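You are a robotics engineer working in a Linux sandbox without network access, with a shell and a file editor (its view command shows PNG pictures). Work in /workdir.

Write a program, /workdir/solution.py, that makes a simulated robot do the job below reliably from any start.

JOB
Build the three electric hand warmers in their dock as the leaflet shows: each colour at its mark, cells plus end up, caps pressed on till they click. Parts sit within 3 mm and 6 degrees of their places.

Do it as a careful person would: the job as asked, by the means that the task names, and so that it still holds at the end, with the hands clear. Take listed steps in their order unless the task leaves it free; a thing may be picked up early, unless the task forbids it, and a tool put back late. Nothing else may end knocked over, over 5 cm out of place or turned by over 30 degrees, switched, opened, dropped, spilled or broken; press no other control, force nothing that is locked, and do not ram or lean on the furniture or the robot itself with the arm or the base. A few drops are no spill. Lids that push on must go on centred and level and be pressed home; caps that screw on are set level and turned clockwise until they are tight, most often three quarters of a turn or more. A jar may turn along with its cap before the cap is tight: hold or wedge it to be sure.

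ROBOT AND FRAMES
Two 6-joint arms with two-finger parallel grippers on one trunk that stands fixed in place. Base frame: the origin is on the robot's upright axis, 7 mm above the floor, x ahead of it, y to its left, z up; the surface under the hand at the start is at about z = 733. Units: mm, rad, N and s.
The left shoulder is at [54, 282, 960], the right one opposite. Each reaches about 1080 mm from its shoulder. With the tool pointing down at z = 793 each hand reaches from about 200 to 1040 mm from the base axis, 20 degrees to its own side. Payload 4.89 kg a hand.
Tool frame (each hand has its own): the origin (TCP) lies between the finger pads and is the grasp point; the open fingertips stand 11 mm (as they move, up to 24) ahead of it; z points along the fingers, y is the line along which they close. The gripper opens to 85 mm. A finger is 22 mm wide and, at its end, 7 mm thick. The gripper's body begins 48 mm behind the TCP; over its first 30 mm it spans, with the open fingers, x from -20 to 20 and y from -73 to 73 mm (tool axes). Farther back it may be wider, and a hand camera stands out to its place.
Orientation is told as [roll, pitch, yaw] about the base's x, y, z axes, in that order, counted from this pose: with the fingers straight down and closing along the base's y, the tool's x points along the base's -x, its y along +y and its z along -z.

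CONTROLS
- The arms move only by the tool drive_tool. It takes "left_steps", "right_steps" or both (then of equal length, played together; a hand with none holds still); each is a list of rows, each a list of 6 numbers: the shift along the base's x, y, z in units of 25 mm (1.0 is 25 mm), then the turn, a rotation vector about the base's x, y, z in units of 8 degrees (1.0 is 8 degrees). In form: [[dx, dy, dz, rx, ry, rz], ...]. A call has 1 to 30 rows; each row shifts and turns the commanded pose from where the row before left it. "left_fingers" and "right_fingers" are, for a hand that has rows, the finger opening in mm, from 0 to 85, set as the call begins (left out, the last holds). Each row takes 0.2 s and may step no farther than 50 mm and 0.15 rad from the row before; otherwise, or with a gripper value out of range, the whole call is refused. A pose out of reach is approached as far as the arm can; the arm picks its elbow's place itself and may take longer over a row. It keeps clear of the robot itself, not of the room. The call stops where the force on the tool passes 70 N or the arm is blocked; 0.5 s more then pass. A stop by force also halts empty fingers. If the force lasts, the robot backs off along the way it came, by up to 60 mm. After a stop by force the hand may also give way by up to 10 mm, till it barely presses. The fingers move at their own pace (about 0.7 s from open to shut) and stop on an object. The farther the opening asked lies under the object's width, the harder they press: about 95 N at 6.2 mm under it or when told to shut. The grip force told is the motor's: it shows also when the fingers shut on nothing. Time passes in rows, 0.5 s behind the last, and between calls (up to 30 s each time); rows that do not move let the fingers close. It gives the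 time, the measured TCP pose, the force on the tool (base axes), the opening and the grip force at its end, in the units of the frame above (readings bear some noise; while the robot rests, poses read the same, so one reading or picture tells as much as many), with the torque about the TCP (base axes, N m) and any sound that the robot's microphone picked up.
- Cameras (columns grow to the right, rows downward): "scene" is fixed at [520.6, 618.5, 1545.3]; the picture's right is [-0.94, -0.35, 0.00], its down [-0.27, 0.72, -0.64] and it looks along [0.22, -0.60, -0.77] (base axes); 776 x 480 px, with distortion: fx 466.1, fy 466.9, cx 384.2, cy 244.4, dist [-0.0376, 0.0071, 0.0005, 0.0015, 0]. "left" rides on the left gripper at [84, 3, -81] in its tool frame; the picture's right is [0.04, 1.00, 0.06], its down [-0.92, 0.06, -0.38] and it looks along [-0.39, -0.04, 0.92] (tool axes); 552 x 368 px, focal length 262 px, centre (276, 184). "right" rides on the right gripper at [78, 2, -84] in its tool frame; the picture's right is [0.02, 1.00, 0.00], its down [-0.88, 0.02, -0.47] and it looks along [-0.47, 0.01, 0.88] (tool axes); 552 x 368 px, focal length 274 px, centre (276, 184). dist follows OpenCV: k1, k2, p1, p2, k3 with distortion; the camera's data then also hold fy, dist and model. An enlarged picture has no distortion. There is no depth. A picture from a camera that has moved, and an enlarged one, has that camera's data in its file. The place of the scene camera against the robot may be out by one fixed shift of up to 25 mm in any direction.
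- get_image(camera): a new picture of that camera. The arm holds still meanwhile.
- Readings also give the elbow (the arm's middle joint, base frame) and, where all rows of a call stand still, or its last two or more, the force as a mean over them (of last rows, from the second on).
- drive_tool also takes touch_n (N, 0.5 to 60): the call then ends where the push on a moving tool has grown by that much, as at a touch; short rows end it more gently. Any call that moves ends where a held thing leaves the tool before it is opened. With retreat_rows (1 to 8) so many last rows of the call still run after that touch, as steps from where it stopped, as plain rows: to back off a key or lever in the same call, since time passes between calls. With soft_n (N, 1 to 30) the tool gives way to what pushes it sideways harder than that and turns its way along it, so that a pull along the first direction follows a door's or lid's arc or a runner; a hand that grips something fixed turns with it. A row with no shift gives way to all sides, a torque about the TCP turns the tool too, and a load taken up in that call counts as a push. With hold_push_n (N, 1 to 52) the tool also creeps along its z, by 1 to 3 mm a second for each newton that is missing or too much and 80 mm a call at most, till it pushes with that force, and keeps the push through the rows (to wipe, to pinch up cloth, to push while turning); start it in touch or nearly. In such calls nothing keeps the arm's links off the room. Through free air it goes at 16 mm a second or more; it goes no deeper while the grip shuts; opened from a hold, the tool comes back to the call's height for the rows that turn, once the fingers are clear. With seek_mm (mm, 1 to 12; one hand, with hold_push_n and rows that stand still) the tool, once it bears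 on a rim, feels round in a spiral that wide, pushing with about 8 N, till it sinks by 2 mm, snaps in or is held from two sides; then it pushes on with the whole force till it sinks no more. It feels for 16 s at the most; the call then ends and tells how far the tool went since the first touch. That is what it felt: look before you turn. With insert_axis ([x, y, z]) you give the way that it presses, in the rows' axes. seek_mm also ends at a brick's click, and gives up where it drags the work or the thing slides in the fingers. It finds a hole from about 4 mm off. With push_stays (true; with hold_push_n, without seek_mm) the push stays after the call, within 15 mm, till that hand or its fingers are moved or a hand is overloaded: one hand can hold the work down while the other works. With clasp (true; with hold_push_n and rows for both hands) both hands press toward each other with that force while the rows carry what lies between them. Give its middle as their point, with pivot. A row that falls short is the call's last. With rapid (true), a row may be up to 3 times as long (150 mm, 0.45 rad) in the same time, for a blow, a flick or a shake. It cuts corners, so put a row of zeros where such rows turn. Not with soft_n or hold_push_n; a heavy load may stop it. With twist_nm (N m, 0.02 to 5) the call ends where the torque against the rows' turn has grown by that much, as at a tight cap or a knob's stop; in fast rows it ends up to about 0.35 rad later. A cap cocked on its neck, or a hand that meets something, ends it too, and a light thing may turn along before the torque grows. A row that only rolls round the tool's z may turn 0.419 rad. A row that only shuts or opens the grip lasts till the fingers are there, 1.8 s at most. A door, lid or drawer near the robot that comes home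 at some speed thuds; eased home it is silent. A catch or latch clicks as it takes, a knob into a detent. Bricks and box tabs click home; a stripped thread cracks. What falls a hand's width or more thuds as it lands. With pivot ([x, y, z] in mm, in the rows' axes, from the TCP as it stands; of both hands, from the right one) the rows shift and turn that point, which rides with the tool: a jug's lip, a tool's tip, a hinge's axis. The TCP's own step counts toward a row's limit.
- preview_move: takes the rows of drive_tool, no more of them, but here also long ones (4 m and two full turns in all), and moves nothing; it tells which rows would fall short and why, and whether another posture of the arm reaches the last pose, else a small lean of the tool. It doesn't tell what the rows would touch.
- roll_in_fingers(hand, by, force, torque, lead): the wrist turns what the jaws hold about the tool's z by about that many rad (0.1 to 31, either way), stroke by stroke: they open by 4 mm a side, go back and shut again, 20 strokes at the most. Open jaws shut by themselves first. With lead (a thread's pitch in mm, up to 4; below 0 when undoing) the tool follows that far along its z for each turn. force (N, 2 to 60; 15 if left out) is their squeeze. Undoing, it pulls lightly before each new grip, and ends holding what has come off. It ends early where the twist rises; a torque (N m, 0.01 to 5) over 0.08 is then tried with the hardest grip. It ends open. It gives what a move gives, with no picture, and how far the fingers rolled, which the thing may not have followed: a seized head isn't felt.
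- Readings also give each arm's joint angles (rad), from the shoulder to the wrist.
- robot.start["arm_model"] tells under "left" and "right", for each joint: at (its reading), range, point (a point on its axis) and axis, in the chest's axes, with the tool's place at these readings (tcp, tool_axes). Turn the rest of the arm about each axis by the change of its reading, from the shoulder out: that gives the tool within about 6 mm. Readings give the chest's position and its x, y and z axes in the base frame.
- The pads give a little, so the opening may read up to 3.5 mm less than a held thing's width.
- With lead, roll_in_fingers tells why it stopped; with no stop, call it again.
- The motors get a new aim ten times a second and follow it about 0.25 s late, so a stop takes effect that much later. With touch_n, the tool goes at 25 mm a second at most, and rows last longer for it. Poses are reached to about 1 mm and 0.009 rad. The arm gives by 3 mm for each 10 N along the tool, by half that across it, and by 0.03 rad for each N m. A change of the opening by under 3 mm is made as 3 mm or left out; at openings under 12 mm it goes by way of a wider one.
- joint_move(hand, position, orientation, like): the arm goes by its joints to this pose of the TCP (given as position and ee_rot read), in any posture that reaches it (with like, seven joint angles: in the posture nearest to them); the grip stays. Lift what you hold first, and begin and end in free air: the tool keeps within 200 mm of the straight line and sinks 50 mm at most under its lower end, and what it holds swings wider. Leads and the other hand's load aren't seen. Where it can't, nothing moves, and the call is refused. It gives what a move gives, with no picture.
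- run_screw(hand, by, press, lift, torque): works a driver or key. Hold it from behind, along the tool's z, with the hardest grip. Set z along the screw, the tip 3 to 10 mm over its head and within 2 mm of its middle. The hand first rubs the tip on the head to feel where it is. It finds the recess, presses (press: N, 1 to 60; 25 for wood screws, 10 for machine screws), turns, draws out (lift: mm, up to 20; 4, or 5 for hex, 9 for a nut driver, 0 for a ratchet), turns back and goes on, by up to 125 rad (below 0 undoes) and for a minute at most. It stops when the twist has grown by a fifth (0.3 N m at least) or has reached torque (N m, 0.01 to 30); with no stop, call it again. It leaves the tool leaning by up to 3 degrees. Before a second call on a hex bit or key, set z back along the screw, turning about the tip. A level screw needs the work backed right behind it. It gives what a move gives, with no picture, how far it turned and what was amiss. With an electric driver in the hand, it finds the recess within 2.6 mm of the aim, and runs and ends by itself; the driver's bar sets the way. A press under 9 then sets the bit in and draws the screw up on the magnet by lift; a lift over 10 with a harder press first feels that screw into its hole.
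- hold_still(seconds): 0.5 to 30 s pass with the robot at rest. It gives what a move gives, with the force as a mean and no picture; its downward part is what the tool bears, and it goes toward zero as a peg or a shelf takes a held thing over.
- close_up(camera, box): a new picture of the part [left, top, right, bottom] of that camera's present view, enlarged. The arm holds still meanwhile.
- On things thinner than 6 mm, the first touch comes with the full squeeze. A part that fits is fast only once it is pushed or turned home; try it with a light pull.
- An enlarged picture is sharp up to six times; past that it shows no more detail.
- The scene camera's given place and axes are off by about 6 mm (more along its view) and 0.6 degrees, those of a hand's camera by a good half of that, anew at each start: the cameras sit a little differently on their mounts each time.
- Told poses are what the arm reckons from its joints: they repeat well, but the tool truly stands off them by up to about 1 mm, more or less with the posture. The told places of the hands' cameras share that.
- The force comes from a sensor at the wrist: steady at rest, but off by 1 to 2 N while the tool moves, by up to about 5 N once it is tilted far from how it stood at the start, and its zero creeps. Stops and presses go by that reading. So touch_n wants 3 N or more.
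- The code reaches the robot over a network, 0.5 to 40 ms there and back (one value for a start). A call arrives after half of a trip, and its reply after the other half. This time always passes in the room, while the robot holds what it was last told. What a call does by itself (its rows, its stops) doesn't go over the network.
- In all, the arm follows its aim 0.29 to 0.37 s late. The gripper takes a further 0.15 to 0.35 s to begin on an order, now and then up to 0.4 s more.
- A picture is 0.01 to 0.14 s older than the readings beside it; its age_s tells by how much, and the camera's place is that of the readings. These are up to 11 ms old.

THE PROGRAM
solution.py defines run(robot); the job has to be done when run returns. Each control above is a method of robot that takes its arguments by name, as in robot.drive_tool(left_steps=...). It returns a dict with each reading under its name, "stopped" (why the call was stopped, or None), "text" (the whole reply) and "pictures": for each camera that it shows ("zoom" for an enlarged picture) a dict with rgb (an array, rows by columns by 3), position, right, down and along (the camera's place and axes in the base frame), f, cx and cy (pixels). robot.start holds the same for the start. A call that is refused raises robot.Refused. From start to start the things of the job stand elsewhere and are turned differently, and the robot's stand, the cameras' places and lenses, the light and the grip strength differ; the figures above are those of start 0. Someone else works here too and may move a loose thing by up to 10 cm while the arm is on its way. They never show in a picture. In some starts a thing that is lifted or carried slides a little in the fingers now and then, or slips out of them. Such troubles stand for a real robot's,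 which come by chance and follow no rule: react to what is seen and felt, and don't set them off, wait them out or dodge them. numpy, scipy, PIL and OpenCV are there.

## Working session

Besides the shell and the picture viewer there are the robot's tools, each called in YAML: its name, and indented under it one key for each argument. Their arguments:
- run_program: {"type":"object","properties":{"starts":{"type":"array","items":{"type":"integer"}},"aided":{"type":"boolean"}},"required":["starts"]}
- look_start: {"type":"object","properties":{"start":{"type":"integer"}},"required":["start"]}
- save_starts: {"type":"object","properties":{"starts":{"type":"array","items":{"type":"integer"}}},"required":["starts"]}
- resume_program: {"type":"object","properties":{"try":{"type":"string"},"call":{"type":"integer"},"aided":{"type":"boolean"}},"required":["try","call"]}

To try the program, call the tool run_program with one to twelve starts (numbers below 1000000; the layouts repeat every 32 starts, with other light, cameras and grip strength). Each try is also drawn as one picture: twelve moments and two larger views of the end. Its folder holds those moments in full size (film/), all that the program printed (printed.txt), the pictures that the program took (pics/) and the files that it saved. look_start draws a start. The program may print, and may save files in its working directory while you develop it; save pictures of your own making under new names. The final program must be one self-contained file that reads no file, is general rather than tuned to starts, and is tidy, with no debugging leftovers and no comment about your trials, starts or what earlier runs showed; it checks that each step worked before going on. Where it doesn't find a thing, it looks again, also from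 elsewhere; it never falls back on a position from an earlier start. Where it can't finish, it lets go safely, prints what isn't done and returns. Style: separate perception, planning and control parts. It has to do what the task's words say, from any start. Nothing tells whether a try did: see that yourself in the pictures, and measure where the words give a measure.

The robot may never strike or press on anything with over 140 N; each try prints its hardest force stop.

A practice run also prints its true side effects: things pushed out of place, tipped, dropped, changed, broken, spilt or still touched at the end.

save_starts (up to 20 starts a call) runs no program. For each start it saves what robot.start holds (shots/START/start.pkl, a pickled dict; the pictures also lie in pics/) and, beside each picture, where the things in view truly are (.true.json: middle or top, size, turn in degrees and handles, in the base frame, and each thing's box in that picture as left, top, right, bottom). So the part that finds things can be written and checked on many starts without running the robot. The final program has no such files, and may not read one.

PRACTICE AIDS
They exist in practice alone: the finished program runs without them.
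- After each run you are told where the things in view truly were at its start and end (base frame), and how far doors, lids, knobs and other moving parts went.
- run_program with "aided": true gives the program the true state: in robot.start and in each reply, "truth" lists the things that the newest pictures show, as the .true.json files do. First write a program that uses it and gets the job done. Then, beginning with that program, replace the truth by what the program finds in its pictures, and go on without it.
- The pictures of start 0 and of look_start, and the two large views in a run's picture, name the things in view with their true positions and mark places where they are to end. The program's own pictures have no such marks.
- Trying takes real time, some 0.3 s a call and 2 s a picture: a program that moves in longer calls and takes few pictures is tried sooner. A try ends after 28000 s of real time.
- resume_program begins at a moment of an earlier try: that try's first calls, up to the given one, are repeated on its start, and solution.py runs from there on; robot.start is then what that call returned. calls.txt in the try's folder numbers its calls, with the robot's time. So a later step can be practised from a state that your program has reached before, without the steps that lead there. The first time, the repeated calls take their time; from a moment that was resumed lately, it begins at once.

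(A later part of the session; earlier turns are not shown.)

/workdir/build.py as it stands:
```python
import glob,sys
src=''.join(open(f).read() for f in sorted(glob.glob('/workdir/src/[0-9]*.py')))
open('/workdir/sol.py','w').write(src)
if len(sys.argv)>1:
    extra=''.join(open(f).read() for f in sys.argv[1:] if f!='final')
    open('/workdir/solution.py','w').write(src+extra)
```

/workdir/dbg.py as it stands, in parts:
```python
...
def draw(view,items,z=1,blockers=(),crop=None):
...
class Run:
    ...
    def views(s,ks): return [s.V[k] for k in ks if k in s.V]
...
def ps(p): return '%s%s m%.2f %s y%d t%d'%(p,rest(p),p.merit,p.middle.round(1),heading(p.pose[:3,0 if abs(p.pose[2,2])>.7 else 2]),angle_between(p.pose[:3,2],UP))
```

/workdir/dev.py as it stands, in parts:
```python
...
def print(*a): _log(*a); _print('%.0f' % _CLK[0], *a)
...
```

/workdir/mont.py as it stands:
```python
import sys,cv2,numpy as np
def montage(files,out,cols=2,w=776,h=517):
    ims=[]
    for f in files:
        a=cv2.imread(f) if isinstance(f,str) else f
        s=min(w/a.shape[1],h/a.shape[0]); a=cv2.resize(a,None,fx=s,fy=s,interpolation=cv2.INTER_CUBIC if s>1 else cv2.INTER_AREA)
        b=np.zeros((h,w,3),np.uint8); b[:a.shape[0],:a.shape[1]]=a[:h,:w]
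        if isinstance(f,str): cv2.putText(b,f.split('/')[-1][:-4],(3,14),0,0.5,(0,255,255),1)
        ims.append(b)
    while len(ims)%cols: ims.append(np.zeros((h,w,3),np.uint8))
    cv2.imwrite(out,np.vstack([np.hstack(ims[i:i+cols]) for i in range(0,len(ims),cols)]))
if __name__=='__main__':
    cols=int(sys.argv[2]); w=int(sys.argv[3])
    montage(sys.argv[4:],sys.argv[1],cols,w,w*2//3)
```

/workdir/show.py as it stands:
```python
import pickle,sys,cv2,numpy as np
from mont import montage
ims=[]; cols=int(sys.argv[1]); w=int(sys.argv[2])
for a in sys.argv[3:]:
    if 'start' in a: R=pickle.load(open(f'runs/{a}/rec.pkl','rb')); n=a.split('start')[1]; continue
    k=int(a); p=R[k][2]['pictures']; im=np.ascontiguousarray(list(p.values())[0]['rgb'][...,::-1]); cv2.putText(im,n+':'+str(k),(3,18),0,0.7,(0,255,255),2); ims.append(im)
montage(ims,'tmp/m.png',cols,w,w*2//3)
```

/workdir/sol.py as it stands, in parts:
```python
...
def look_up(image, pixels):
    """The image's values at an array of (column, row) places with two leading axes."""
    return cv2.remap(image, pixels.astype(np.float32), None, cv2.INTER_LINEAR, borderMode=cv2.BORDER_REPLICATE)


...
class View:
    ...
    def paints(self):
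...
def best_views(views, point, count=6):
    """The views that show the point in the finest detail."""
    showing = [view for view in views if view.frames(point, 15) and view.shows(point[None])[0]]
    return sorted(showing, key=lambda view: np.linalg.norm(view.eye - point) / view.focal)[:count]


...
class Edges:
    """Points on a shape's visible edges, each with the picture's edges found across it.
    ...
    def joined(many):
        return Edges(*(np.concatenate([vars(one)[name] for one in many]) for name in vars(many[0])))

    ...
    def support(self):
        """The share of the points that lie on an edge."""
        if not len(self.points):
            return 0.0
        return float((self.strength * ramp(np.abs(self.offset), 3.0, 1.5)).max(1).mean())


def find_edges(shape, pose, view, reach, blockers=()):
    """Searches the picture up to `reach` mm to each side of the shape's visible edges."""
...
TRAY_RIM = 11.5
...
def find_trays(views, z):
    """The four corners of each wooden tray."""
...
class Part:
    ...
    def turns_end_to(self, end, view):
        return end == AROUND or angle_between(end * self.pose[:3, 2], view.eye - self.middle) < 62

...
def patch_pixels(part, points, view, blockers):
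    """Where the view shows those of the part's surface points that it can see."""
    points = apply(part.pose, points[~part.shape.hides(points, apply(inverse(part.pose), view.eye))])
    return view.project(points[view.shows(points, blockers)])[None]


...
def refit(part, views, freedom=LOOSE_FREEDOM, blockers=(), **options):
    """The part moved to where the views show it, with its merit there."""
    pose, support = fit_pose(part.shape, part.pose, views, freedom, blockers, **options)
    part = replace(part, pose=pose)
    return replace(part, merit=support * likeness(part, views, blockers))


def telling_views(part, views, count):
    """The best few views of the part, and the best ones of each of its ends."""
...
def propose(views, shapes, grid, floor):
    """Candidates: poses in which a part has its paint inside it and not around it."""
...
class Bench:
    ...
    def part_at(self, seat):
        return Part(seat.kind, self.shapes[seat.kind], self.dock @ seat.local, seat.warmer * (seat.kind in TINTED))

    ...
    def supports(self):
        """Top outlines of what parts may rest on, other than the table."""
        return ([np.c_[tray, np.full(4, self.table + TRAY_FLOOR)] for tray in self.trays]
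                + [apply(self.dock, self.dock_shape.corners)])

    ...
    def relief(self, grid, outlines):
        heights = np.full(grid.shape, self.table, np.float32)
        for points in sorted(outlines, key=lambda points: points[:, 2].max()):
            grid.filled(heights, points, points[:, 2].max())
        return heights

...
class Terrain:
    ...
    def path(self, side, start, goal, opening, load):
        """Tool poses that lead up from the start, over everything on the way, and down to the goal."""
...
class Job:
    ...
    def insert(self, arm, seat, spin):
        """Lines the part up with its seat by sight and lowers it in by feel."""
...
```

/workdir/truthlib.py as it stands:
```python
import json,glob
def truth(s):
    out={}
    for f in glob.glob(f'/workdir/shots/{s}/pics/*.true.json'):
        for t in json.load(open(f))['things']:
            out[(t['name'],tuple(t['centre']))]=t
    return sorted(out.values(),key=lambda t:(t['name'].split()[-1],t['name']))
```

```bash
cd /workdir && (grep -E '^   (bridge)' runs/011_start5/log.txt | head -3; ./lg 011_start3 440 735 150 | grep -v "fit.*\(cell\|bridge\)" | grep -E "MOVE|pressed|snap|Setb|touch|m0\.[0-6]"; echo; ./lg 011_start1 620 930 | grep -E "MOVE|left the"; grep -E '^   [a-z]* cap' runs/011_start1/log.txt | tail -4 ) | cut -c1-170; python3 show.py 3 480 011_start9 498 011_start5 311 473 011_start2 374 011_start9 497 011_start7 193
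```

```text
   bridgeU m0.96 [ 781.8 -308.1  755.9] y119 t0
   bridgeU m0.94 [ 826.8 -401.3  756.2] y165 t0
   bridgeB m0.58 [412.    5.  754.3] y98 t90
 450.1 #339 r [944.3 -49. 856.8] F [-0.1 0.1 0.6] op 46.9 29.5 ["row 6 touch
 452.6 MOVE #342 ('pink capU m0.78 [588. 314.3 759.2] y3 t0', 'left', 'cost 1.2 w 31.0 tilt 0', 'cap of the pink warmer') cpu 0.3
 480.8 #359 l [805.9 60.8 878.4] F [0.5 0.5 1.2] op 11.9 0.2 ["row 3 touch
 484.5 #362 l [806.6 61. 876.8] F [-3.1 2.4 17.7] op 11.9 0.4 ['heard: snap']
 485.9 pressed, proud 1.4
 485.9 MOVE #364 ('teal capU m0.96 [719. 261.1 766.4] y113 t0', 'left', 'cost 2.0 w 31.0 tilt 8', 'cap of the teal warmer') cpu 0.2
 508.5 #380 l [879.6 8.6 880.1] F [-1. -0.6 1.7] op 11.9 0.0 ["row 4 touch
 513.3 #384 l [879.7 8.4 878.5] F [-2.7 0.2 22.1] op 11.9 0.2 ['heard: snap']
 515.0 pressed, proud 2.2
 515.0 fit #386 cap m0.58 d [ 0.5 -0.3 0.9] [ 0.4 0.7 -0.7]
 515.0 fit #386 cap m0.53 d [ 0.1 -0.2 -5.4] [ 0.2 0.5 -0.3]
 515.0 fit #386 cap m0.00 d [ 0.3 -0.2 -2.2] [ 0.7 -1.1 0.2]
 515.0 fit #386 cap m0.00 d [ 0.4 -0.3 -0.4] [ 0.3 -1.1 -0.2]
 515.0 Setback: the cap of the teal warmer is not in its place.
 630.6 #466 l [879.2 8.6 878.9] F [-1. -0.7 2.4] op 11.9 0.1 ["row 3 touch
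 646.8 pressed, proud 1.8
 646.8 fit #480 cap m0.66 d [0.8 0.1 1.1] [ 0.2 0.7 -0.4]
 650.6 #483 l [880.4 8.5 878.9] F [-0.4 -0.6 1.4] op 11.9 0.1 ["row 4 touch
 666.6 pressed, proud 1.8
 666.6 fit #497 cap m0.62 d [ 0.7 -0.1 1.2] [ 0.3 0.7 -0.5]
 666.6 The cap of the teal warmer is pressed fully down, but no click was heard.
 666.6 MOVE #497 ('purple capU m0.86 [634.4 205.3 759.7] y38 t0', 'right', 'cost 4.1 w 53.0 tilt 24', 'cap of the purple warmer') cpu 0.1
 698.3 #514 r [947.2 -43.3 880.6] F [-0.8 -1.1 0. ] op 11.9 0.1 ["row 3 touch
 704.4 #519 r [947.5 -42.4 879.1] F [-2.7 -1.9 24.1] op 11.9 0.8 ['heard: snap']
 706.0 pressed, proud 2.8
 706.0 fit #521 cap m0.64 d [-0. -0.3 1. ] [-0.1 0.2 0.5]
 709.8 #524 r [947. -42.7 879.6] F [-0.5 -0.8 0. ] op 11.9 0.4 ["row 4 touch
 727.0 pressed, proud 2.5
 727.0 fit #539 cap m0.67 d [ 0.5 -0.4 1.1] [0.2 0.1 0.4]
 727.0 The cap of the purple warmer is pressed fully down, but no click was heard.

 621.3 MOVE #471 ('teal capU m0.87 [892.7 326.3 770.1] y-1 t3', 'left', 'cost 1.5 w 31.0 tilt 8', 'cap of the teal warmer') cpu 0.2
 630.7 #477 l [876. 226.3 833.8] F [ 0.2 -0.1 -1. ] op 26.0 0.1 ['row 8 (left hand): the held thing left the tool; the commanded pose is now the measured one']
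 702.1 MOVE #537 ('purple capU m0.78 [617. 216.1 761.2] y129 t0', 'right', 'cost 1.9 w 53.0 tilt 8', 'cap of the purple warmer') cpu 0.2
 746.5 MOVE #564 None cpu 0.0
 827.9 MOVE #625 ('teal capB m0.88 [876. 256.9 767.3] y-11 t91', 'left', 'cost 23.7 w 53.0 tilt 90', array([571.4, 152. , 760.9])) cpu 1.3
 858.1 MOVE #640 ('teal capB m0.85 [553.3 152.7 761.7] y-90 t92', 'left', 'cost 12.6 w 53.0 tilt 50', array([558. , 128. , 745.4])) cpu 1.3
 885.8 MOVE #655 ('teal capU m0.87 [558. 128.4 761.9] y-45 t0', 'left', 'cost 1.5 w 31.0 tilt 8', 'cap of the teal warmer') cpu 0.1
   teal capU m0.87 [892.7 326.3 770.1] y-1 t3
   purple capU m0.77 [616.8 216.5 761.7] y129 t0 
   purple capU m0.78 [617.  216.1 761.2] y129 t0 
   teal capB m0.88 [876.  256.9 767.3] y-11 t91 
```

View /workdir/tmp/m.png

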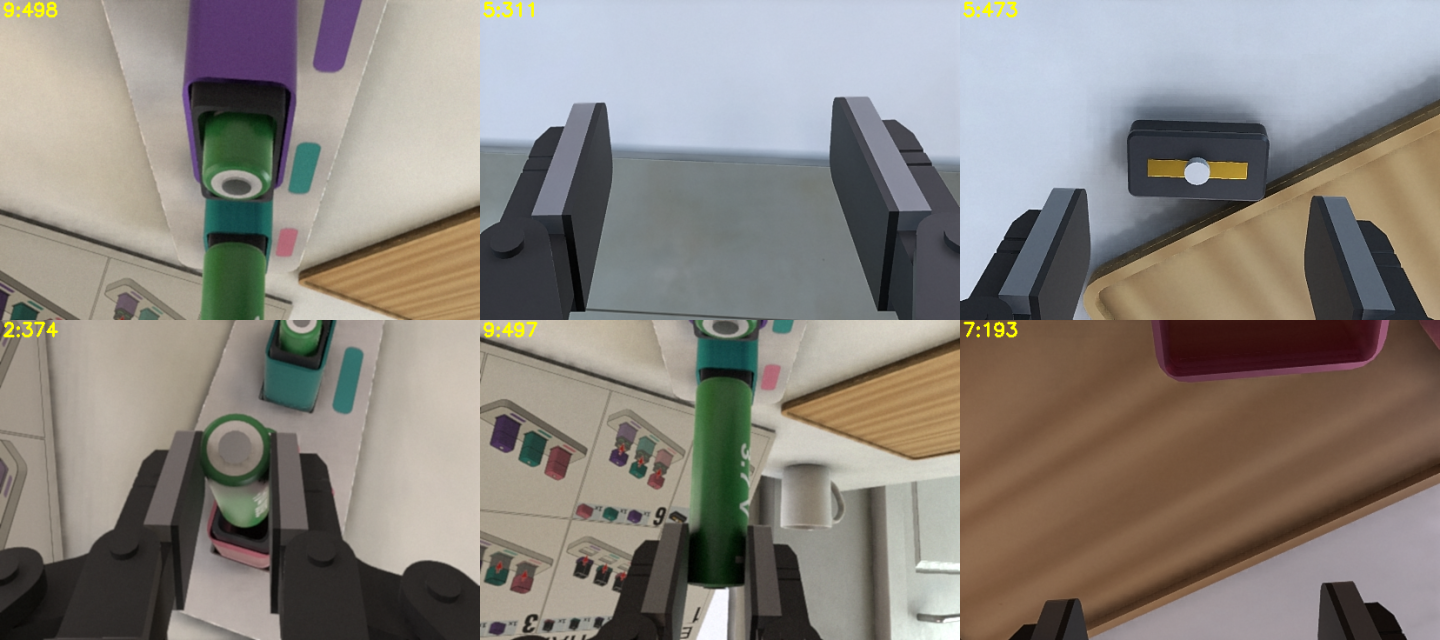

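```bash
cd /workdir && cat >> dbg.py <<'E'
def shares(part,views,blockers=()):
    out=[]
    for paint,end,points in part.shape.patches:
        pl=[(v,patch_pixels(part,points,v,blockers)) for v in views if part.turns_end_to(end,v)]
        vals=[x for v,px in pl if px.size for x in look_up(v.paints[paint],px)[0]]
        out.append('%s %.2f'%(paint,np.mean(vals)/255) if len(vals)>=3 else '-')
    return ' '.join(out)+' sup %.2f'%Edges.joined([find_edges(part.shape,part.pose,v,4,blockers) for v in views]).support()
E
cat > tmp/t15.py <<'E'
import sys; sys.path.insert(0,'/workdir')
from dbg import *
ims=[]
for name,k,kind,p in [('011_start5',0,'bridge',[735,-384,750]),('011_start1',2,'cap',[876,257,767]),('011_start9',1,'cell',[885,-531,743])]:
    r=Run(name); b=r.bench; ov=r.views(r.surveys[k]); p=np.array(p,float); print(name,b.table)
    b.trays=find_trays(ov,b.table+TRAY_RIM)
    props=propose(ov,{kind:b.shapes[kind]},b.grid,b.relief(b.grid,b.supports()))
    for q in [q for q in props if np.linalg.norm(q.middle-p)<30]:
        vs=telling_views(q,ov,6); f=refit(q,vs); print(ps(q),'->',ps(f),shares(f,vs))
    ims+=[draw(v,[],4,crop=(p,45)) for v in best_views(ov,p)[:5]]
montage(ims,'tmp/m.png',5,300,200)
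r=Run('011_start3'); b=r.bench; s=[s for s in b.seats if s.kind=='cap' and s.warmer=='teal'][0]; f=refit(b.part_at(s),[r.V[386]]); print(ps(f),shares(f,[r.V[386]]))
E
python3 tmp/t15.py;  grep -E '^   (cell|obst)|stock' runs/011_start9/log.txt | tail -9;  grep -E '^   (obst)|stock' runs/011_start1/log.txt
```

```text
011_start5 742.871505810674
bridgeU m0.00 [ 738.  -396.   749.8] y156 t0 -> bridgeU m0.00 [ 740.4 -397.8  749.8] y155 t2 dark 0.63 pale 0.04 - sup 0.29
bridgeB m0.00 [ 730.  -380.   754.1] y149 t90 -> bridgeB m0.00 [ 728.7 -380.5  754.5] y153 t89 dark 0.78 pale 0.00 not pale 0.01 sup 0.52
bridgeB m0.00 [ 746.  -380.   754.1] y17 t90 -> bridgeB m0.00 [ 750.  -380.7  752.7] y6 t89 dark 0.57 pale 0.00 not pale 0.99 sup 0.35
bridgeN m0.00 [ 742.  -368.   764.4] y72 t90 -> bridgeN m0.00 [ 744.2 -366.9  763.8] y71 t92 dark 0.57 pale 0.00 - sup 0.24
bridgeD m0.00 [ 734.  -392.   749.8] y0 t179 -> bridgeD m0.29 [ 733.5 -392.7  749.9] y-4 t178 dark 0.49 - not pale 1.00 sup 0.29
bridgeD m0.00 [ 742.  -380.   749.8] y108 t179 -> bridgeD m0.48 [ 742.7 -383.8  750. ] y95 t179 dark 0.64 - not pale 0.97 sup 0.48
bridgeB m0.00 [ 730.  -380.   754.1] y-30 t90 -> bridgeB m0.56 [ 731.9 -382.   755.4] y-26 t90 dark 0.51 pale 0.82 not pale 1.00 sup 0.56
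bridgeB m0.00 [ 746.  -380.   754.1] y-162 t90 -> bridgeB m0.32 [ 746.6 -381.4  753.5] y-173 t91 dark 0.73 - not pale 1.00 sup 0.32
bridgeN m0.00 [ 742.  -368.   764.4] y-108 t90 -> bridgeN m0.26 [ 741.9 -370.9  764.3] y-114 t88 dark 0.55 - not pale 1.00 sup 0.26
011_start1 745.4099846991928
capU m0.00 [874.  260.  768.8] y0 t0 -> capU m0.00 [876.9 257.5 768.6] y-10 t1 tint 0.94 pale 0.00 - sup 0.55
capB m0.00 [874.  256.  766.9] y78 t90 -> capB m0.00 [876.2 257.4 767.5] y78 t89 tint 0.91 pale 0.00 not pale 0.88 sup 0.82
capN m0.00 [866.  256.  777.9] y180 t90 -> capN m0.00 [869.6 256.7 778.7] y167 t84 tint 0.83 pale 0.00 - sup 0.35
capD m0.00 [874.  256.  768.8] y0 t179 -> capD m0.50 [876.8 257.6 767.4] y-10 t177 tint 0.91 - not pale 1.00 sup 0.50
capB m0.00 [874.  256.  766.9] y-102 t90 -> capB m0.44 [876.2 256.8 767.4] y-101 t88 tint 0.82 pale 0.14 not pale 1.00 sup 0.93
capN m0.00 [866.  256.  777.9] y0 t90 -> capN m0.36 [868.2 257.6 779.5] y-8 t90 tint 0.84 - not pale 1.00 sup 0.36
011_start9 733.5229424074265
cellB m0.00 [ 882.  -532.   742.5] y29 t90 -> cellB m0.71 [ 884.2 -530.2  743.2] y34 t90 green 0.53 - green 0.32 sup 0.79
cellD m0.00 [ 894. -520.  765.] y144 t179 -> cellD m0.00 [ 901.4 -517.5  765.2] y144 t177 green 0.44 - green 0.03 sup 0.20
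cellB m0.00 [ 882.  -532.   742.5] y-150 t90 -> cellB m0.73 [ 884.7 -529.8  743.2] y-145 t88 green 0.59 not green 0.78 - sup 0.73
teal capU m0.62 [878.7   8.6 833.6] y-37 t1 tint 0.72 pale 1.00 - sup 0.62
   obst [([504, -667], 265, 195), ([726, 369], 235, 56), ([1147, 113], 25, 20), ([1191, 175], 265, 112), ([1211, 93], 105, 15)]
 457.5 stock #350 9 of 9 zooms 32 cpu 2.5 
   cellU m0.90 [ 742.6 -470.9  770.1] y128 t0
   cellU m0.73 [ 826.4 -531.4  771.4] y129 t0
   cellB m0.77 [ 884.6 -531.   743.2] y125 t88
   obst [([617, -734], 265, 636), ([724, 370], 225, 56), ([1141, 116], 25, 15), ([1191, 176], 125, 110)]
 621.0 stock #476 7 of 8 zooms 26 cpu 2.6 
   cellB m0.62 [ 822.9 -301.6  741.5] y141 t88
   obst [([501, -674], 265, 262), ([708, -776], 265, 279), ([725, 372], 225, 58), ([887, -527], 45, 123), ([1191, 180], 105, 96)]
 102.0 stock #112 18 of 18 zooms 45 cpu 5.2 
   obst [([568, -327], 265, 78), ([699, -69], 265, 206)]
 218.7 stock #225 18 of 18 zooms 45 cpu 5.4 
   obst [([567, -329], 146, 79), ([699, -69], 265, 206)]
 702.1 stock #537 1 of 2 zooms 6 cpu 1.6 
   obst [([568, -329], 165, 80), ([698, -69], 265, 201)]
 827.9 stock #625 1 of 1 zooms 5 cpu 1.6 
   obst [([567, -329], 265, 82), ([698, -69], 265, 200)]
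```

View /workdir/tmp/m.png

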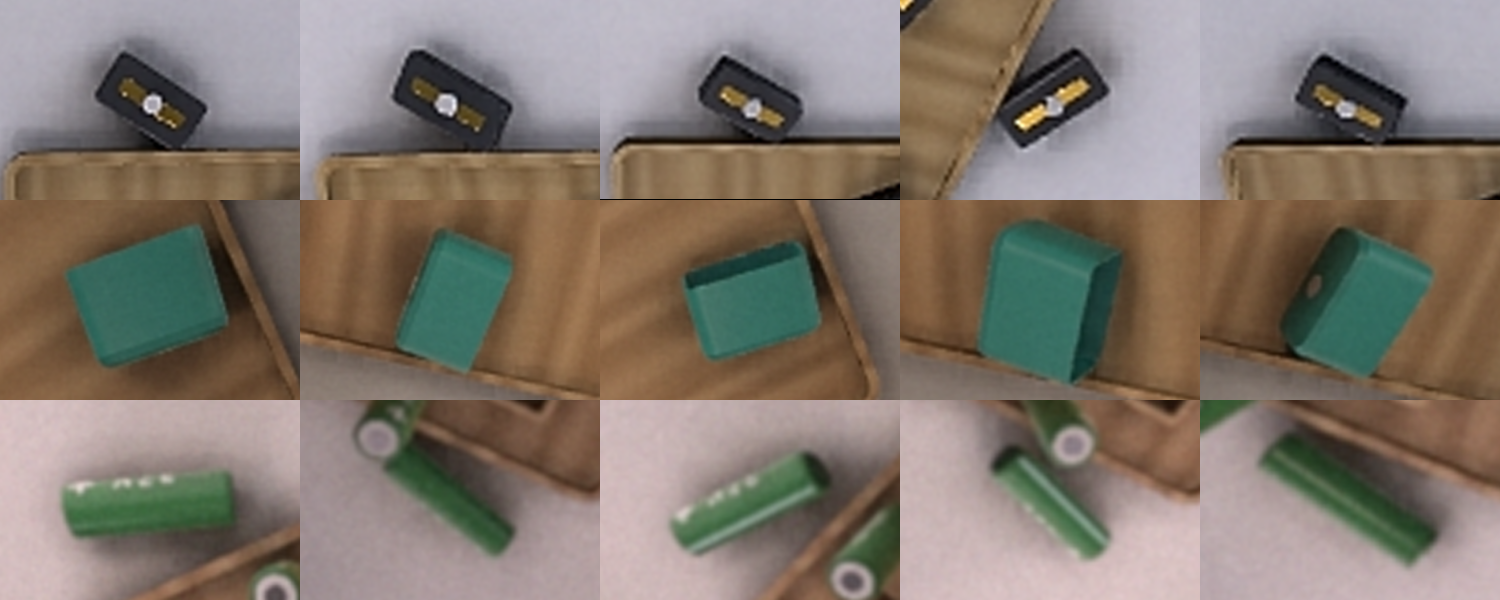

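```bash
cd /workdir && ls && wc -l src/* && cat src/0* src/1_models* src/2_vision*
```

```text
build.py
dbg.py
dev.py
ed.py
exp
lg
mont.py
pics
replay.py
runs
shots
show.py
sol.py
solution.py
src
start0
tmp
truthlib.py
  232 src/1_models.py
  245 src/2_vision.py
   88 src/3_dock.py
  133 src/4_room.py
  184 src/5_parts.py
  153 src/6_bench.py
  373 src/7_plan.py
   95 src/8_control.py
  303 src/9_job.py
 1806 total
"""Builds three electric hand warmers in their dock.

The file has five parts: models (the shapes of the parts and of the hand), perception
(finding those shapes in pictures), planning (grasps and paths), control (driving the
arms) and the job itself.  Lengths are in mm, poses are 4 x 4 matrices.
"""
import collections
import copy
import functools
import itertools
from dataclasses import dataclass, replace

import cv2
import numpy as np
from scipy import ndimage
from scipy.optimize import least_squares, linear_sum_assignment
from scipy.spatial import ConvexHull
from scipy.spatial.transform import Rotation

# ======================================================================================
# Models
# ======================================================================================

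SIDES = {"left": 1, "right": -1}
COLOURS = ("pink", "teal", "purple")
TOP, AROUND, BOTTOM = 1, 0, -1
UP = np.array([0.0, 0.0, 1.0])
FINGERS_DOWN = np.diag([-1.0, 1.0, -1.0, 1.0])


def shift(x=0.0, y=0.0, z=0.0):
    pose = np.eye(4)
    pose[:3, 3] = x, y, z
    return pose


def turn(x=0.0, y=0.0, z=0.0):
    """The pose of a rotation vector given in degrees."""
    pose = np.eye(4)
    pose[:3, :3] = cv2.Rodrigues(np.radians([x, y, z]))[0]
    return pose


def inverse(pose):
    out = np.eye(4)
    out[:3, :3] = pose[:3, :3].T
    out[:3, 3] = -pose[:3, 3] @ pose[:3, :3]
    return out


def apply(pose, points):
    return np.asarray(points) @ pose[:3, :3].T + pose[:3, 3]


def placed(pose, position):
    """The same orientation at another position."""
    out = pose.copy()
    out[:3, 3] = position
    return out


def nudge(vector):
    """The pose of a six-vector: a shift and a rotation vector in degrees."""
    return shift(*vector[:3]) @ turn(*vector[3:6])


def as_vector(pose):
    return np.r_[pose[:3, 3], Rotation.from_matrix(pose[:3, :3]).as_rotvec(degrees=True)]


def unit(vector):
    return vector / (np.linalg.norm(vector, axis=-1, keepdims=True) + 1e-12)


def angle_between(a, b):
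    return np.degrees(np.arccos(np.clip(unit(a) @ unit(b), -1, 1)))


def heading(vector):
    return np.degrees(np.arctan2(vector[1], vector[0]))


def wrapped(degrees):
    return (degrees + 180) % 360 - 180


def ring(length, width, radius, z, x=0.0, y=0.0):
    """The outline of a level rectangle with rounded corners."""
    corners = []
    for k, (sx, sy) in enumerate([(1, 1), (-1, 1), (-1, -1), (1, -1)]):
        angles = np.pi / 2 * (k + np.linspace(0, 1, 7 if radius else 1))
        corners.append(np.c_[x + sx * (length / 2 - radius) + radius * np.cos(angles),
                             y + sy * (width / 2 - radius) + radius * np.sin(angles),
                             np.full(len(angles), z)])
    return np.vstack(corners)


def circle(diameter, z):
    return ring(diameter, diameter, diameter / 2, z)


def solid(*rings):
    return np.vstack(rings)


def box_corners(low, high):
    return np.array(list(itertools.product(*zip(low, high))), float)


def spread(outline, gap):
    """Evenly spaced points along a closed outline, and its direction at each."""
    legs = np.roll(outline, -1, 0) - outline
    ends = np.cumsum(np.linalg.norm(legs, axis=1))
    count = max(int(ends[-1] / gap), 4)
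    along = (np.arange(count) + 0.5) * ends[-1] / count
    leg = np.searchsorted(ends, along)
    direction = unit(legs[leg])
    return outline[leg] + legs[leg] - direction * (ends[leg] - along)[:, None], direction


class Shape:
    """What a thing looks like: convex solids, lines drawn on them, and patches of paint.

    A patch is given by its paint, the end that it lies on (TOP, BOTTOM or AROUND) and some outlines.
    """

    def __init__(self, solids, lines=(), patches=(), scale=1.0):
        self.solids = [points * scale for points in solids]
        self.lines = [points * scale for points in lines]
        self.patches = [(paint, end, np.vstack([spread(outline * scale, 6)[0] for outline in outlines]))
                        for paint, end, outlines in patches]
        self.faces = [np.unique(ConvexHull(points).equations.round(5), axis=0) for points in self.solids]
        self.corners = np.vstack(self.solids)
        self.low, self.high = self.corners.min(0), self.corners.max(0)
        self.size = self.high - self.low
        self.middle = (self.low + self.high) / 2

    def hides(self, points, eye):
        """Which of the points the shape covers as seen from the eye, all in its own frame."""
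        hidden = np.zeros(len(points), bool)
        for faces in self.faces:
            height = points @ faces[:, :3].T + faces[:, 3] + 0.15
            slope = (eye - points) @ faces[:, :3].T + 1e-9
            crossing = -height / slope
            hidden |= np.where(slope < 0, crossing, 0).max(1).clip(0) < np.where(slope > 0, crossing, 1).min(1)
        return hidden


# Nominal sizes; the whole set is larger or smaller by a scale that is measured on the dock.
DOCK_PITCH = 85.0
DOCK_HEIGHT = 24.0
POCKET_DEPTH = 10.0
MARK_OFFSET = -31.0
BAY_OFFSET = 11.0


def dock_shape(scale):
    """The dock, with its origin in the middle of its top."""
    top = ring(280, 90, 16.5, 0)
    lines = [top]
    for x in (-DOCK_PITCH, 0, DOCK_PITCH):
        lines += [ring(52.5, 30.75, 0, 0, x), ring(43.4, 11.1, 4.3, 1, x, MARK_OFFSET)]
    return Shape([solid(top, ring(280, 90, 16.5, -DOCK_HEIGHT))], lines, scale=scale)


def part_shapes(scale):
    """The parts, upright, each with its origin in the middle of its underside."""
    def case(z, inset=0.0):
        return ring(51.3 - 2 * inset, 30 - 2 * inset, max(7.5 - inset, 1), z)

    def body(z, inset=0.0):
        return ring(45.6 - 2 * inset, 24.3 - 2 * inset, 3.7 - inset, z)

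    def block(z, inset=0.0):
        return ring(45.2 - 2 * inset, 23.7 - 2 * inset, max(3.25 - inset, 1), z)

    bays = [ring(20.3, 20.3, 3.5, 63.7, x) for x in (-BAY_OFFSET, BAY_OFFSET)]
    mouth = ring(49.7, 28.4, 6, 0)
    return {
        "core": Shape([solid(case(0, 1.8), case(2), case(14.2)), solid(body(14.2), body(63.7))],
                      [body(63.7), body(14.3), *bays],
                      [("dark", AROUND, [body(22), body(38), body(54), body(63.7, 2)]),
                       ("tint", AROUND, [case(6), case(11), case(14.2, 1.4), case(0, 6)])], scale),
        "shell": Shape([solid(case(0), case(44))],
                       [case(44), ring(48.05, 26.65, 2.5, 44), mouth],
                       [("tint", AROUND, [case(8), case(22), case(36), case(44, 0.8)])], scale),
        "cap": Shape([solid(case(0), case(32), case(33.6, 1.5))],
                     [circle(9.1, 34.1), mouth],
                     [("tint", AROUND, [case(6), case(17), case(28), case(33.6, 5)]),
                      ("pale", TOP, [circle(4, 34.1)]), ("not pale", BOTTOM, [circle(4, 0)])], scale),
        "cell": Shape([solid(circle(15.4, 0), circle(18.15, 1.4), circle(18.15, 62.3), circle(15.4, 63.7))],
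                      [circle(13.75, 64.3), circle(8, 65.2)],
                      [("green", AROUND, [circle(18.15, z) for z in (22, 34, 46, 58)]),
                       ("not green", TOP, [circle(8, 65.2)]), ("green", BOTTOM, [circle(8, 0)])], scale),
        "bridge": Shape([solid(block(0), block(9.9), block(11, 1.1)), solid(circle(8.1, 11), circle(8.1, 14.5))],
                        [ring(31.9, 6.6, 0, 11.2), circle(8.1, 14.5)],
                        [("dark", AROUND, [block(5), block(11, 2.5), block(11, 4.5)]),
                         ("pale", TOP, [circle(3.5, 14.5)]), ("not pale", BOTTOM, [circle(3.5, 0)])], scale),
    }


PAD_WIDTH = 22.0
PAD_LENGTH = 37.5
FULL_OPENING = 85.0


def fingertip(opening):
    """How far the fingertips stand ahead of the TCP; they swing forward as they close."""
    return 11 + np.sqrt(57.5 ** 2 - (37 - (FULL_OPENING - opening) / 2) ** 2) - 44


def mirrored(boxes):
    return boxes + [((x0, -y1, z0), (x1, -y0, z1)) for (x0, y0, z0), (x1, y1, z1) in boxes]


def pad_shape(opening):
    """The two finger pads in the tool frame."""
    face = ring(PAD_WIDTH, 2 * PAD_LENGTH, 4.5, 0)[:, :2]
    face[:, 1] = face[:, 1].clip(0) + fingertip(opening) - PAD_LENGTH
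    return Shape([solid(*(np.insert(face, 1, side * (opening / 2 + y), 1) for y in (0, 6.6))) for side in (1, -1)])


def gripper_boxes(opening):
    """The fingers and the palm as boxes (low corner, high corner) in the tool frame."""
    inner, tip = opening / 2, fingertip(opening)
    return mirrored([
        ((-11, inner, tip - PAD_LENGTH), (11, inner + 7, tip)),
        ((-11, inner + 7, tip - 40), (11, inner + 14, tip - 5)),
        ((-11, inner + 7, tip - 40), (11, inner + 21, tip - 32)),
        ((-20, inner, tip - 62), (20, inner + 33, tip - 38)),
        ((-20, 0, -100), (20, min(75, inner + 58), -48)),
    ]) + [((-39, -44, -150), (39, 44, -64))]


# ======================================================================================
# Perception: pictures, and fitting shapes to their edges
# ======================================================================================

HUES = {"pink": (322, 372), "teal": (145, 205), "purple": (245, 315), "tint": (105, 376), "green": (65, 150),
        "wood": (19, 50)}
SWELL = 0.15  # by about so much glare and blur make outlines look too wide or too narrow


def ramp(value, low, high):
    return np.clip((value - low) / (high - low), 0, 1)


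def told_pose(picture):
    pose = shift(*picture["position"])
    left, _, right = np.linalg.svd(np.c_[picture["right"], picture["down"], picture["along"]])
    pose[:3, :3] = left @ right
    return pose


def look_up(image, pixels):
    """The image's values at an array of (column, row) places with two leading axes."""
    return cv2.remap(image, pixels.astype(np.float32), None, cv2.INTER_LINEAR, borderMode=cv2.BORDER_REPLICATE)


class Camera:
    """A camera: its lens, where it sits on the tool, and its colour cast."""

    def __init__(self, picture, tool):
        self.told_mount = inverse(tool) @ told_pose(picture)
        self.mount = self.told_mount.copy()
        self.focal = picture["f"]
        self.centre = np.array([picture["cx"], picture["cy"]])
        self.frame = np.array(picture["rgb"].shape[1::-1])
        pixels = picture["rgb"].reshape(-1, 3) + 1.0
        grey = np.median(pixels[pixels.sum(1) >= np.median(pixels.sum(1))], 0)
        self.gains = grey.mean() / grey


class View:
    """One picture, with the pose of the tool that carried its camera."""

    def __init__(self, picture, camera, opening=None):
        self.rgb = np.ascontiguousarray(picture["rgb"], np.uint8)
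        self.camera = camera
        self.focal = picture["f"]
        self.centre = np.array([picture["cx"], picture["cy"]]) - 0.5
        self.frame = np.array(self.rgb.shape[1::-1])
        self.tool = told_pose(picture) @ inverse(camera.told_mount)
        self.opening = opening
        self.gripper = [] if opening is None else [(self.tool, *box) for box in gripper_boxes(opening)]

    def tones(self):
        """Lightness and two colour differences, weighted so that edges count alike in each."""
        roots = 16 * np.sqrt(self.rgb.astype(np.float32) + 4)
        tones = cv2.transform(roots, np.array([[0.58, 0.58, 0.58], [1.8, -1.8, 0], [0.9, 0.9, -1.8]]))
        return np.dstack([cv2.GaussianBlur(tones[..., 0], (0, 0), 0.7), cv2.GaussianBlur(tones[..., 1:], (0, 0), 1.1)])

    @property
    def pose(self):
        return self.tool @ self.camera.mount

    @property
    def eye(self):
        return self.pose[:3, 3]

    def project(self, points):
        local = apply(inverse(self.pose), points)
        return self.centre + self.focal * local[..., :2] / np.maximum(local[..., 2:], 1.0)

    def rays(self, pixels):
        flat = (np.atleast_2d(pixels) - self.centre) / self.focal
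        return unit(np.c_[flat, np.ones(len(flat))] @ self.pose[:3, :3].T)

    def on_level(self, pixels, z):
        rays = self.rays(pixels)
        return self.eye + rays * (z - self.eye[2]) / np.minimum(rays[:, 2:], -0.05)

    def frames(self, points, margin=4):
        pixels = self.project(points)
        return ((pixels > margin) & (pixels < self.frame - 1 - margin)).all(-1)

    def shows(self, points, blockers=()):
        """Which points are in the picture and behind neither the gripper nor a box (pose, low, high)."""
        seen = self.frames(points)
        boxes = [*self.gripper, *blockers]
        if boxes and seen.any():
            poses, lows, highs = (np.array(column, float) for column in zip(*boxes))
            starts = (points[seen] - poses[:, None, :3, 3]) @ poses[:, :3, :3]
            spans = (self.eye - points[seen]) @ poses[:, :3, :3] + 1e-9
            first, second = (lows[:, None] - starts) / spans, (highs[:, None] - starts) / spans
            enters, leaves = np.minimum(first, second).max(2), np.maximum(first, second).min(2)
            seen[seen] = ~(np.maximum(enters, 0.004) < np.minimum(leaves, 1)).any(0)
        return seen

    def clear_of_gripper(self):
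        """An image that is 1 where the gripper does not cover the room."""
        mask = np.ones(self.rgb.shape[:2], np.uint8)
        for pose, low, high in self.gripper:
            corners = self.project(apply(pose, box_corners(np.subtract(low, 2), np.add(high, 2))))
            cv2.fillConvexPoly(mask, cv2.convexHull(corners.clip(-5000, 5000).astype(np.int32)), 0)
        return mask

    def paints(self):
        rgb = cv2.GaussianBlur((self.rgb * self.camera.gains).astype(np.float32), (0, 0), 0.6)
        hue, saturation, value = cv2.split(cv2.cvtColor(rgb, cv2.COLOR_RGB2HSV))
        value = value / np.percentile(value[::4, ::4], 80)
        coloured = ramp(saturation, 0.16, 0.3) * ramp(saturation * value, 0.05, 0.1)
        images = {paint: coloured * ramp((high - low) / 2 - np.abs(wrapped(hue - (low + high) / 2)), -5, 5)
                  for paint, (low, high) in HUES.items()}
        images["dark"] = ramp(value, 0.65, 0.45) * (1 - coloured)
        images["pale"] = ramp(value, 0.45, 0.65) * (1 - coloured)
        images["not pale"], images["not green"] = 1 - images["pale"], 1 - images["green"]
        return {paint: (255 * image).astype(np.uint8) for paint, image in images.items()}

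    def paint(self, name):
        """An image of how well each pixel matches a paint, from 0 to 1."""
        return self.paints[name].astype(np.float32) / 255


def best_views(views, point, count=6):
    """The views that show the point in the finest detail."""
    showing = [view for view in views if view.frames(point, 15) and view.shows(point[None])[0]]
    return sorted(showing, key=lambda view: np.linalg.norm(view.eye - point) / view.focal)[:count]


@dataclass
class Edges:
    """Points on a shape's visible edges, each with the picture's edges found across it.

    The search line of a point has PLACES places.  `pull` tells by how many places the
    point moves along that line for each mm that it is shifted, and `swell` the same for each
    mm by which outlines look too wide.  `strength` is above zero at the places where the
    picture has an edge, and `offset` tells exactly where that lies.
    """
    PLACES = 33
    points: np.ndarray
    pull: np.ndarray
    swell: np.ndarray
    strength: np.ndarray
    offset: np.ndarray

    @staticmethod
    def joined(many):
        return Edges(*(np.concatenate([vars(one)[name] for one in many]) for name in vars(many[0])))

    def slopes(self, frame):
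        """Places moved for each mm and degree of a nudge in the given frame, and for each mm of swell."""
        pull = self.pull @ frame[:3, :3]
        return np.c_[pull, np.radians(np.cross(apply(inverse(frame), self.points), pull)), self.swell]

    def attraction(self, blur):
        """For each place: how much edge lies near it, and where."""
        places = np.arange(self.PLACES)
        kernel = np.exp(-0.5 * ((places[:, None] - places) / blur) ** 2)
        near = self.strength @ kernel
        return near, (self.strength * self.offset) @ kernel / (near + 1e-9)

    def support(self):
        """The share of the points that lie on an edge."""
        if not len(self.points):
            return 0.0
        return float((self.strength * ramp(np.abs(self.offset), 3.0, 1.5)).max(1).mean())


def find_edges(shape, pose, view, reach, blockers=()):
    """Searches the picture up to `reach` mm to each side of the shape's visible edges."""
    eye = apply(inverse(pose), view.eye)
    pixel = np.linalg.norm(eye - shape.middle) / view.focal
    outlines = [points[cv2.convexHull(view.project(apply(pose, points)).astype(np.float32), returnPoints=False)[:, 0]]
                for points in shape.solids]
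    samples = [spread(outline, max(2.5 * pixel, 2.0)) for outline in outlines + shape.lines]
    points, tangents = (np.vstack(column) for column in zip(*samples))
    on_outline = np.arange(len(points)) < sum(len(sample[0]) for sample in samples[:len(outlines)])
    keep = ~shape.hides(points, eye)
    keep[keep] = view.shows(apply(pose, points[keep]), blockers)
    points, tangents = apply(pose, points[keep]), tangents[keep] @ pose[:3, :3].T
    if not len(points):
        return Edges(points, points, np.zeros(0), *np.zeros((2, 0, Edges.PLACES)))

    pixels = view.project(points)
    motion = np.stack([view.project(points + 0.01 * axis) - pixels for axis in np.eye(3)], 1) * 100
    along = unit(np.einsum("nij,ni->nj", motion, tangents))
    across = np.c_[along[:, 1], -along[:, 0]]
    half = Edges.PLACES // 2
    step = max(reach / pixel / half, 0.5)
    line = pixels[:, None] + across[:, None] * step * np.arange(-half - 2, half + 3)[:, None]
    before, middle, after = (look_up(view.tones, line + side * 1.2 * along[:, None]) for side in (-1, 0, 1))
    tones = (before + middle + after) / 3
    contrast = np.linalg.norm(tones[:, 2:] - tones[:, :-2], axis=2) / np.sqrt(2 * step)
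    slanted = np.linalg.norm(after - before, axis=2)[:, 2:-2] / 2.4
    left, here, right = contrast[:, :-2], contrast[:, 1:-1], contrast[:, 2:]
    strength = ((here > left) & (here >= right)) * ramp(here - slanted, 4, 14)
    offset = np.arange(-half, half + 1) + (0.5 * (left - right) / np.minimum(left - 2 * here + right, -1e-6)).clip(-1, 1)
    return Edges(points, np.einsum("nij,nj->ni", motion, across) / step, on_outline[keep] / (pixel * step), strength, offset)


def settle(edges, slopes, stiffness, rest, starts, blurs):
    """Lets each start slide onto the nearest edges against springs to `rest`; gives the best end."""
    rows = np.arange(len(slopes))
    products = (slopes[:, :, None] * slopes[:, None, :]).reshape(len(slopes), -1)
    moves = starts

    def places():
        return np.clip(np.rint(moves @ slopes.T).astype(int) + Edges.PLACES // 2, 0, Edges.PLACES - 1)

    for blur in blurs:
        near, target = edges.attraction(blur)
        trust = near / (near + 0.3) / (4 * blur ** 2)
        for _ in range(3):
            at = places()
            weights = trust[rows, at]
            normal = (weights @ products).reshape(len(moves), len(rest), -1) + np.diag(stiffness)
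            force = (weights * target[rows, at]) @ slopes + stiffness * rest
            moves = np.linalg.solve(normal, force[..., None])[..., 0]
    merit = np.log1p(near[rows, places()] / 0.3).sum(1) / 4 - 0.5 * (moves - rest) ** 2 @ stiffness
    return moves[merit.argmax()]


def fit_pose(shape, pose, views, freedom, blockers=(), frame=None, reaches=(8, 3, 1.5)):
    """Moves a shape onto the edges in the views; gives its pose and the edges' support.

    `freedom` tells how far the pose may be out, in mm and degrees along the axes of
    `frame`, which are those of the base at the shape's middle unless given.
    """
    frame = shift(*apply(pose, shape.middle)) if frame is None else frame
    freedom = np.r_[np.maximum(freedom, 1e-3), SWELL]
    local = inverse(frame) @ pose
    moved = np.eye(4)
    scatter = np.random.default_rng(0).normal(size=(40, 7)) * freedom
    scatter[0] = 0
    for reach in reaches:
        found = [find_edges(shape, frame @ moved @ local, view, reach, blockers) for view in views]
        if sum(len(edges.points) for edges in found) < 12:
            return pose, 0.0
        edges = Edges.joined(found)
        starts, blurs = (scatter[:1], (1.5, 1.0)) if reach == reaches[-1] else (scatter * reach / reaches[0], (3, 1.5))
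        rest = np.r_[-as_vector(moved), 0]
        moved = moved @ nudge(settle(edges, edges.slopes(frame @ moved), freedom ** -2.0, rest, starts, blurs))
    pose = frame @ moved @ local
    return pose, Edges.joined([find_edges(shape, pose, view, 4, blockers) for view in views]).support()cat: 'src/0*': No such file or directory
```

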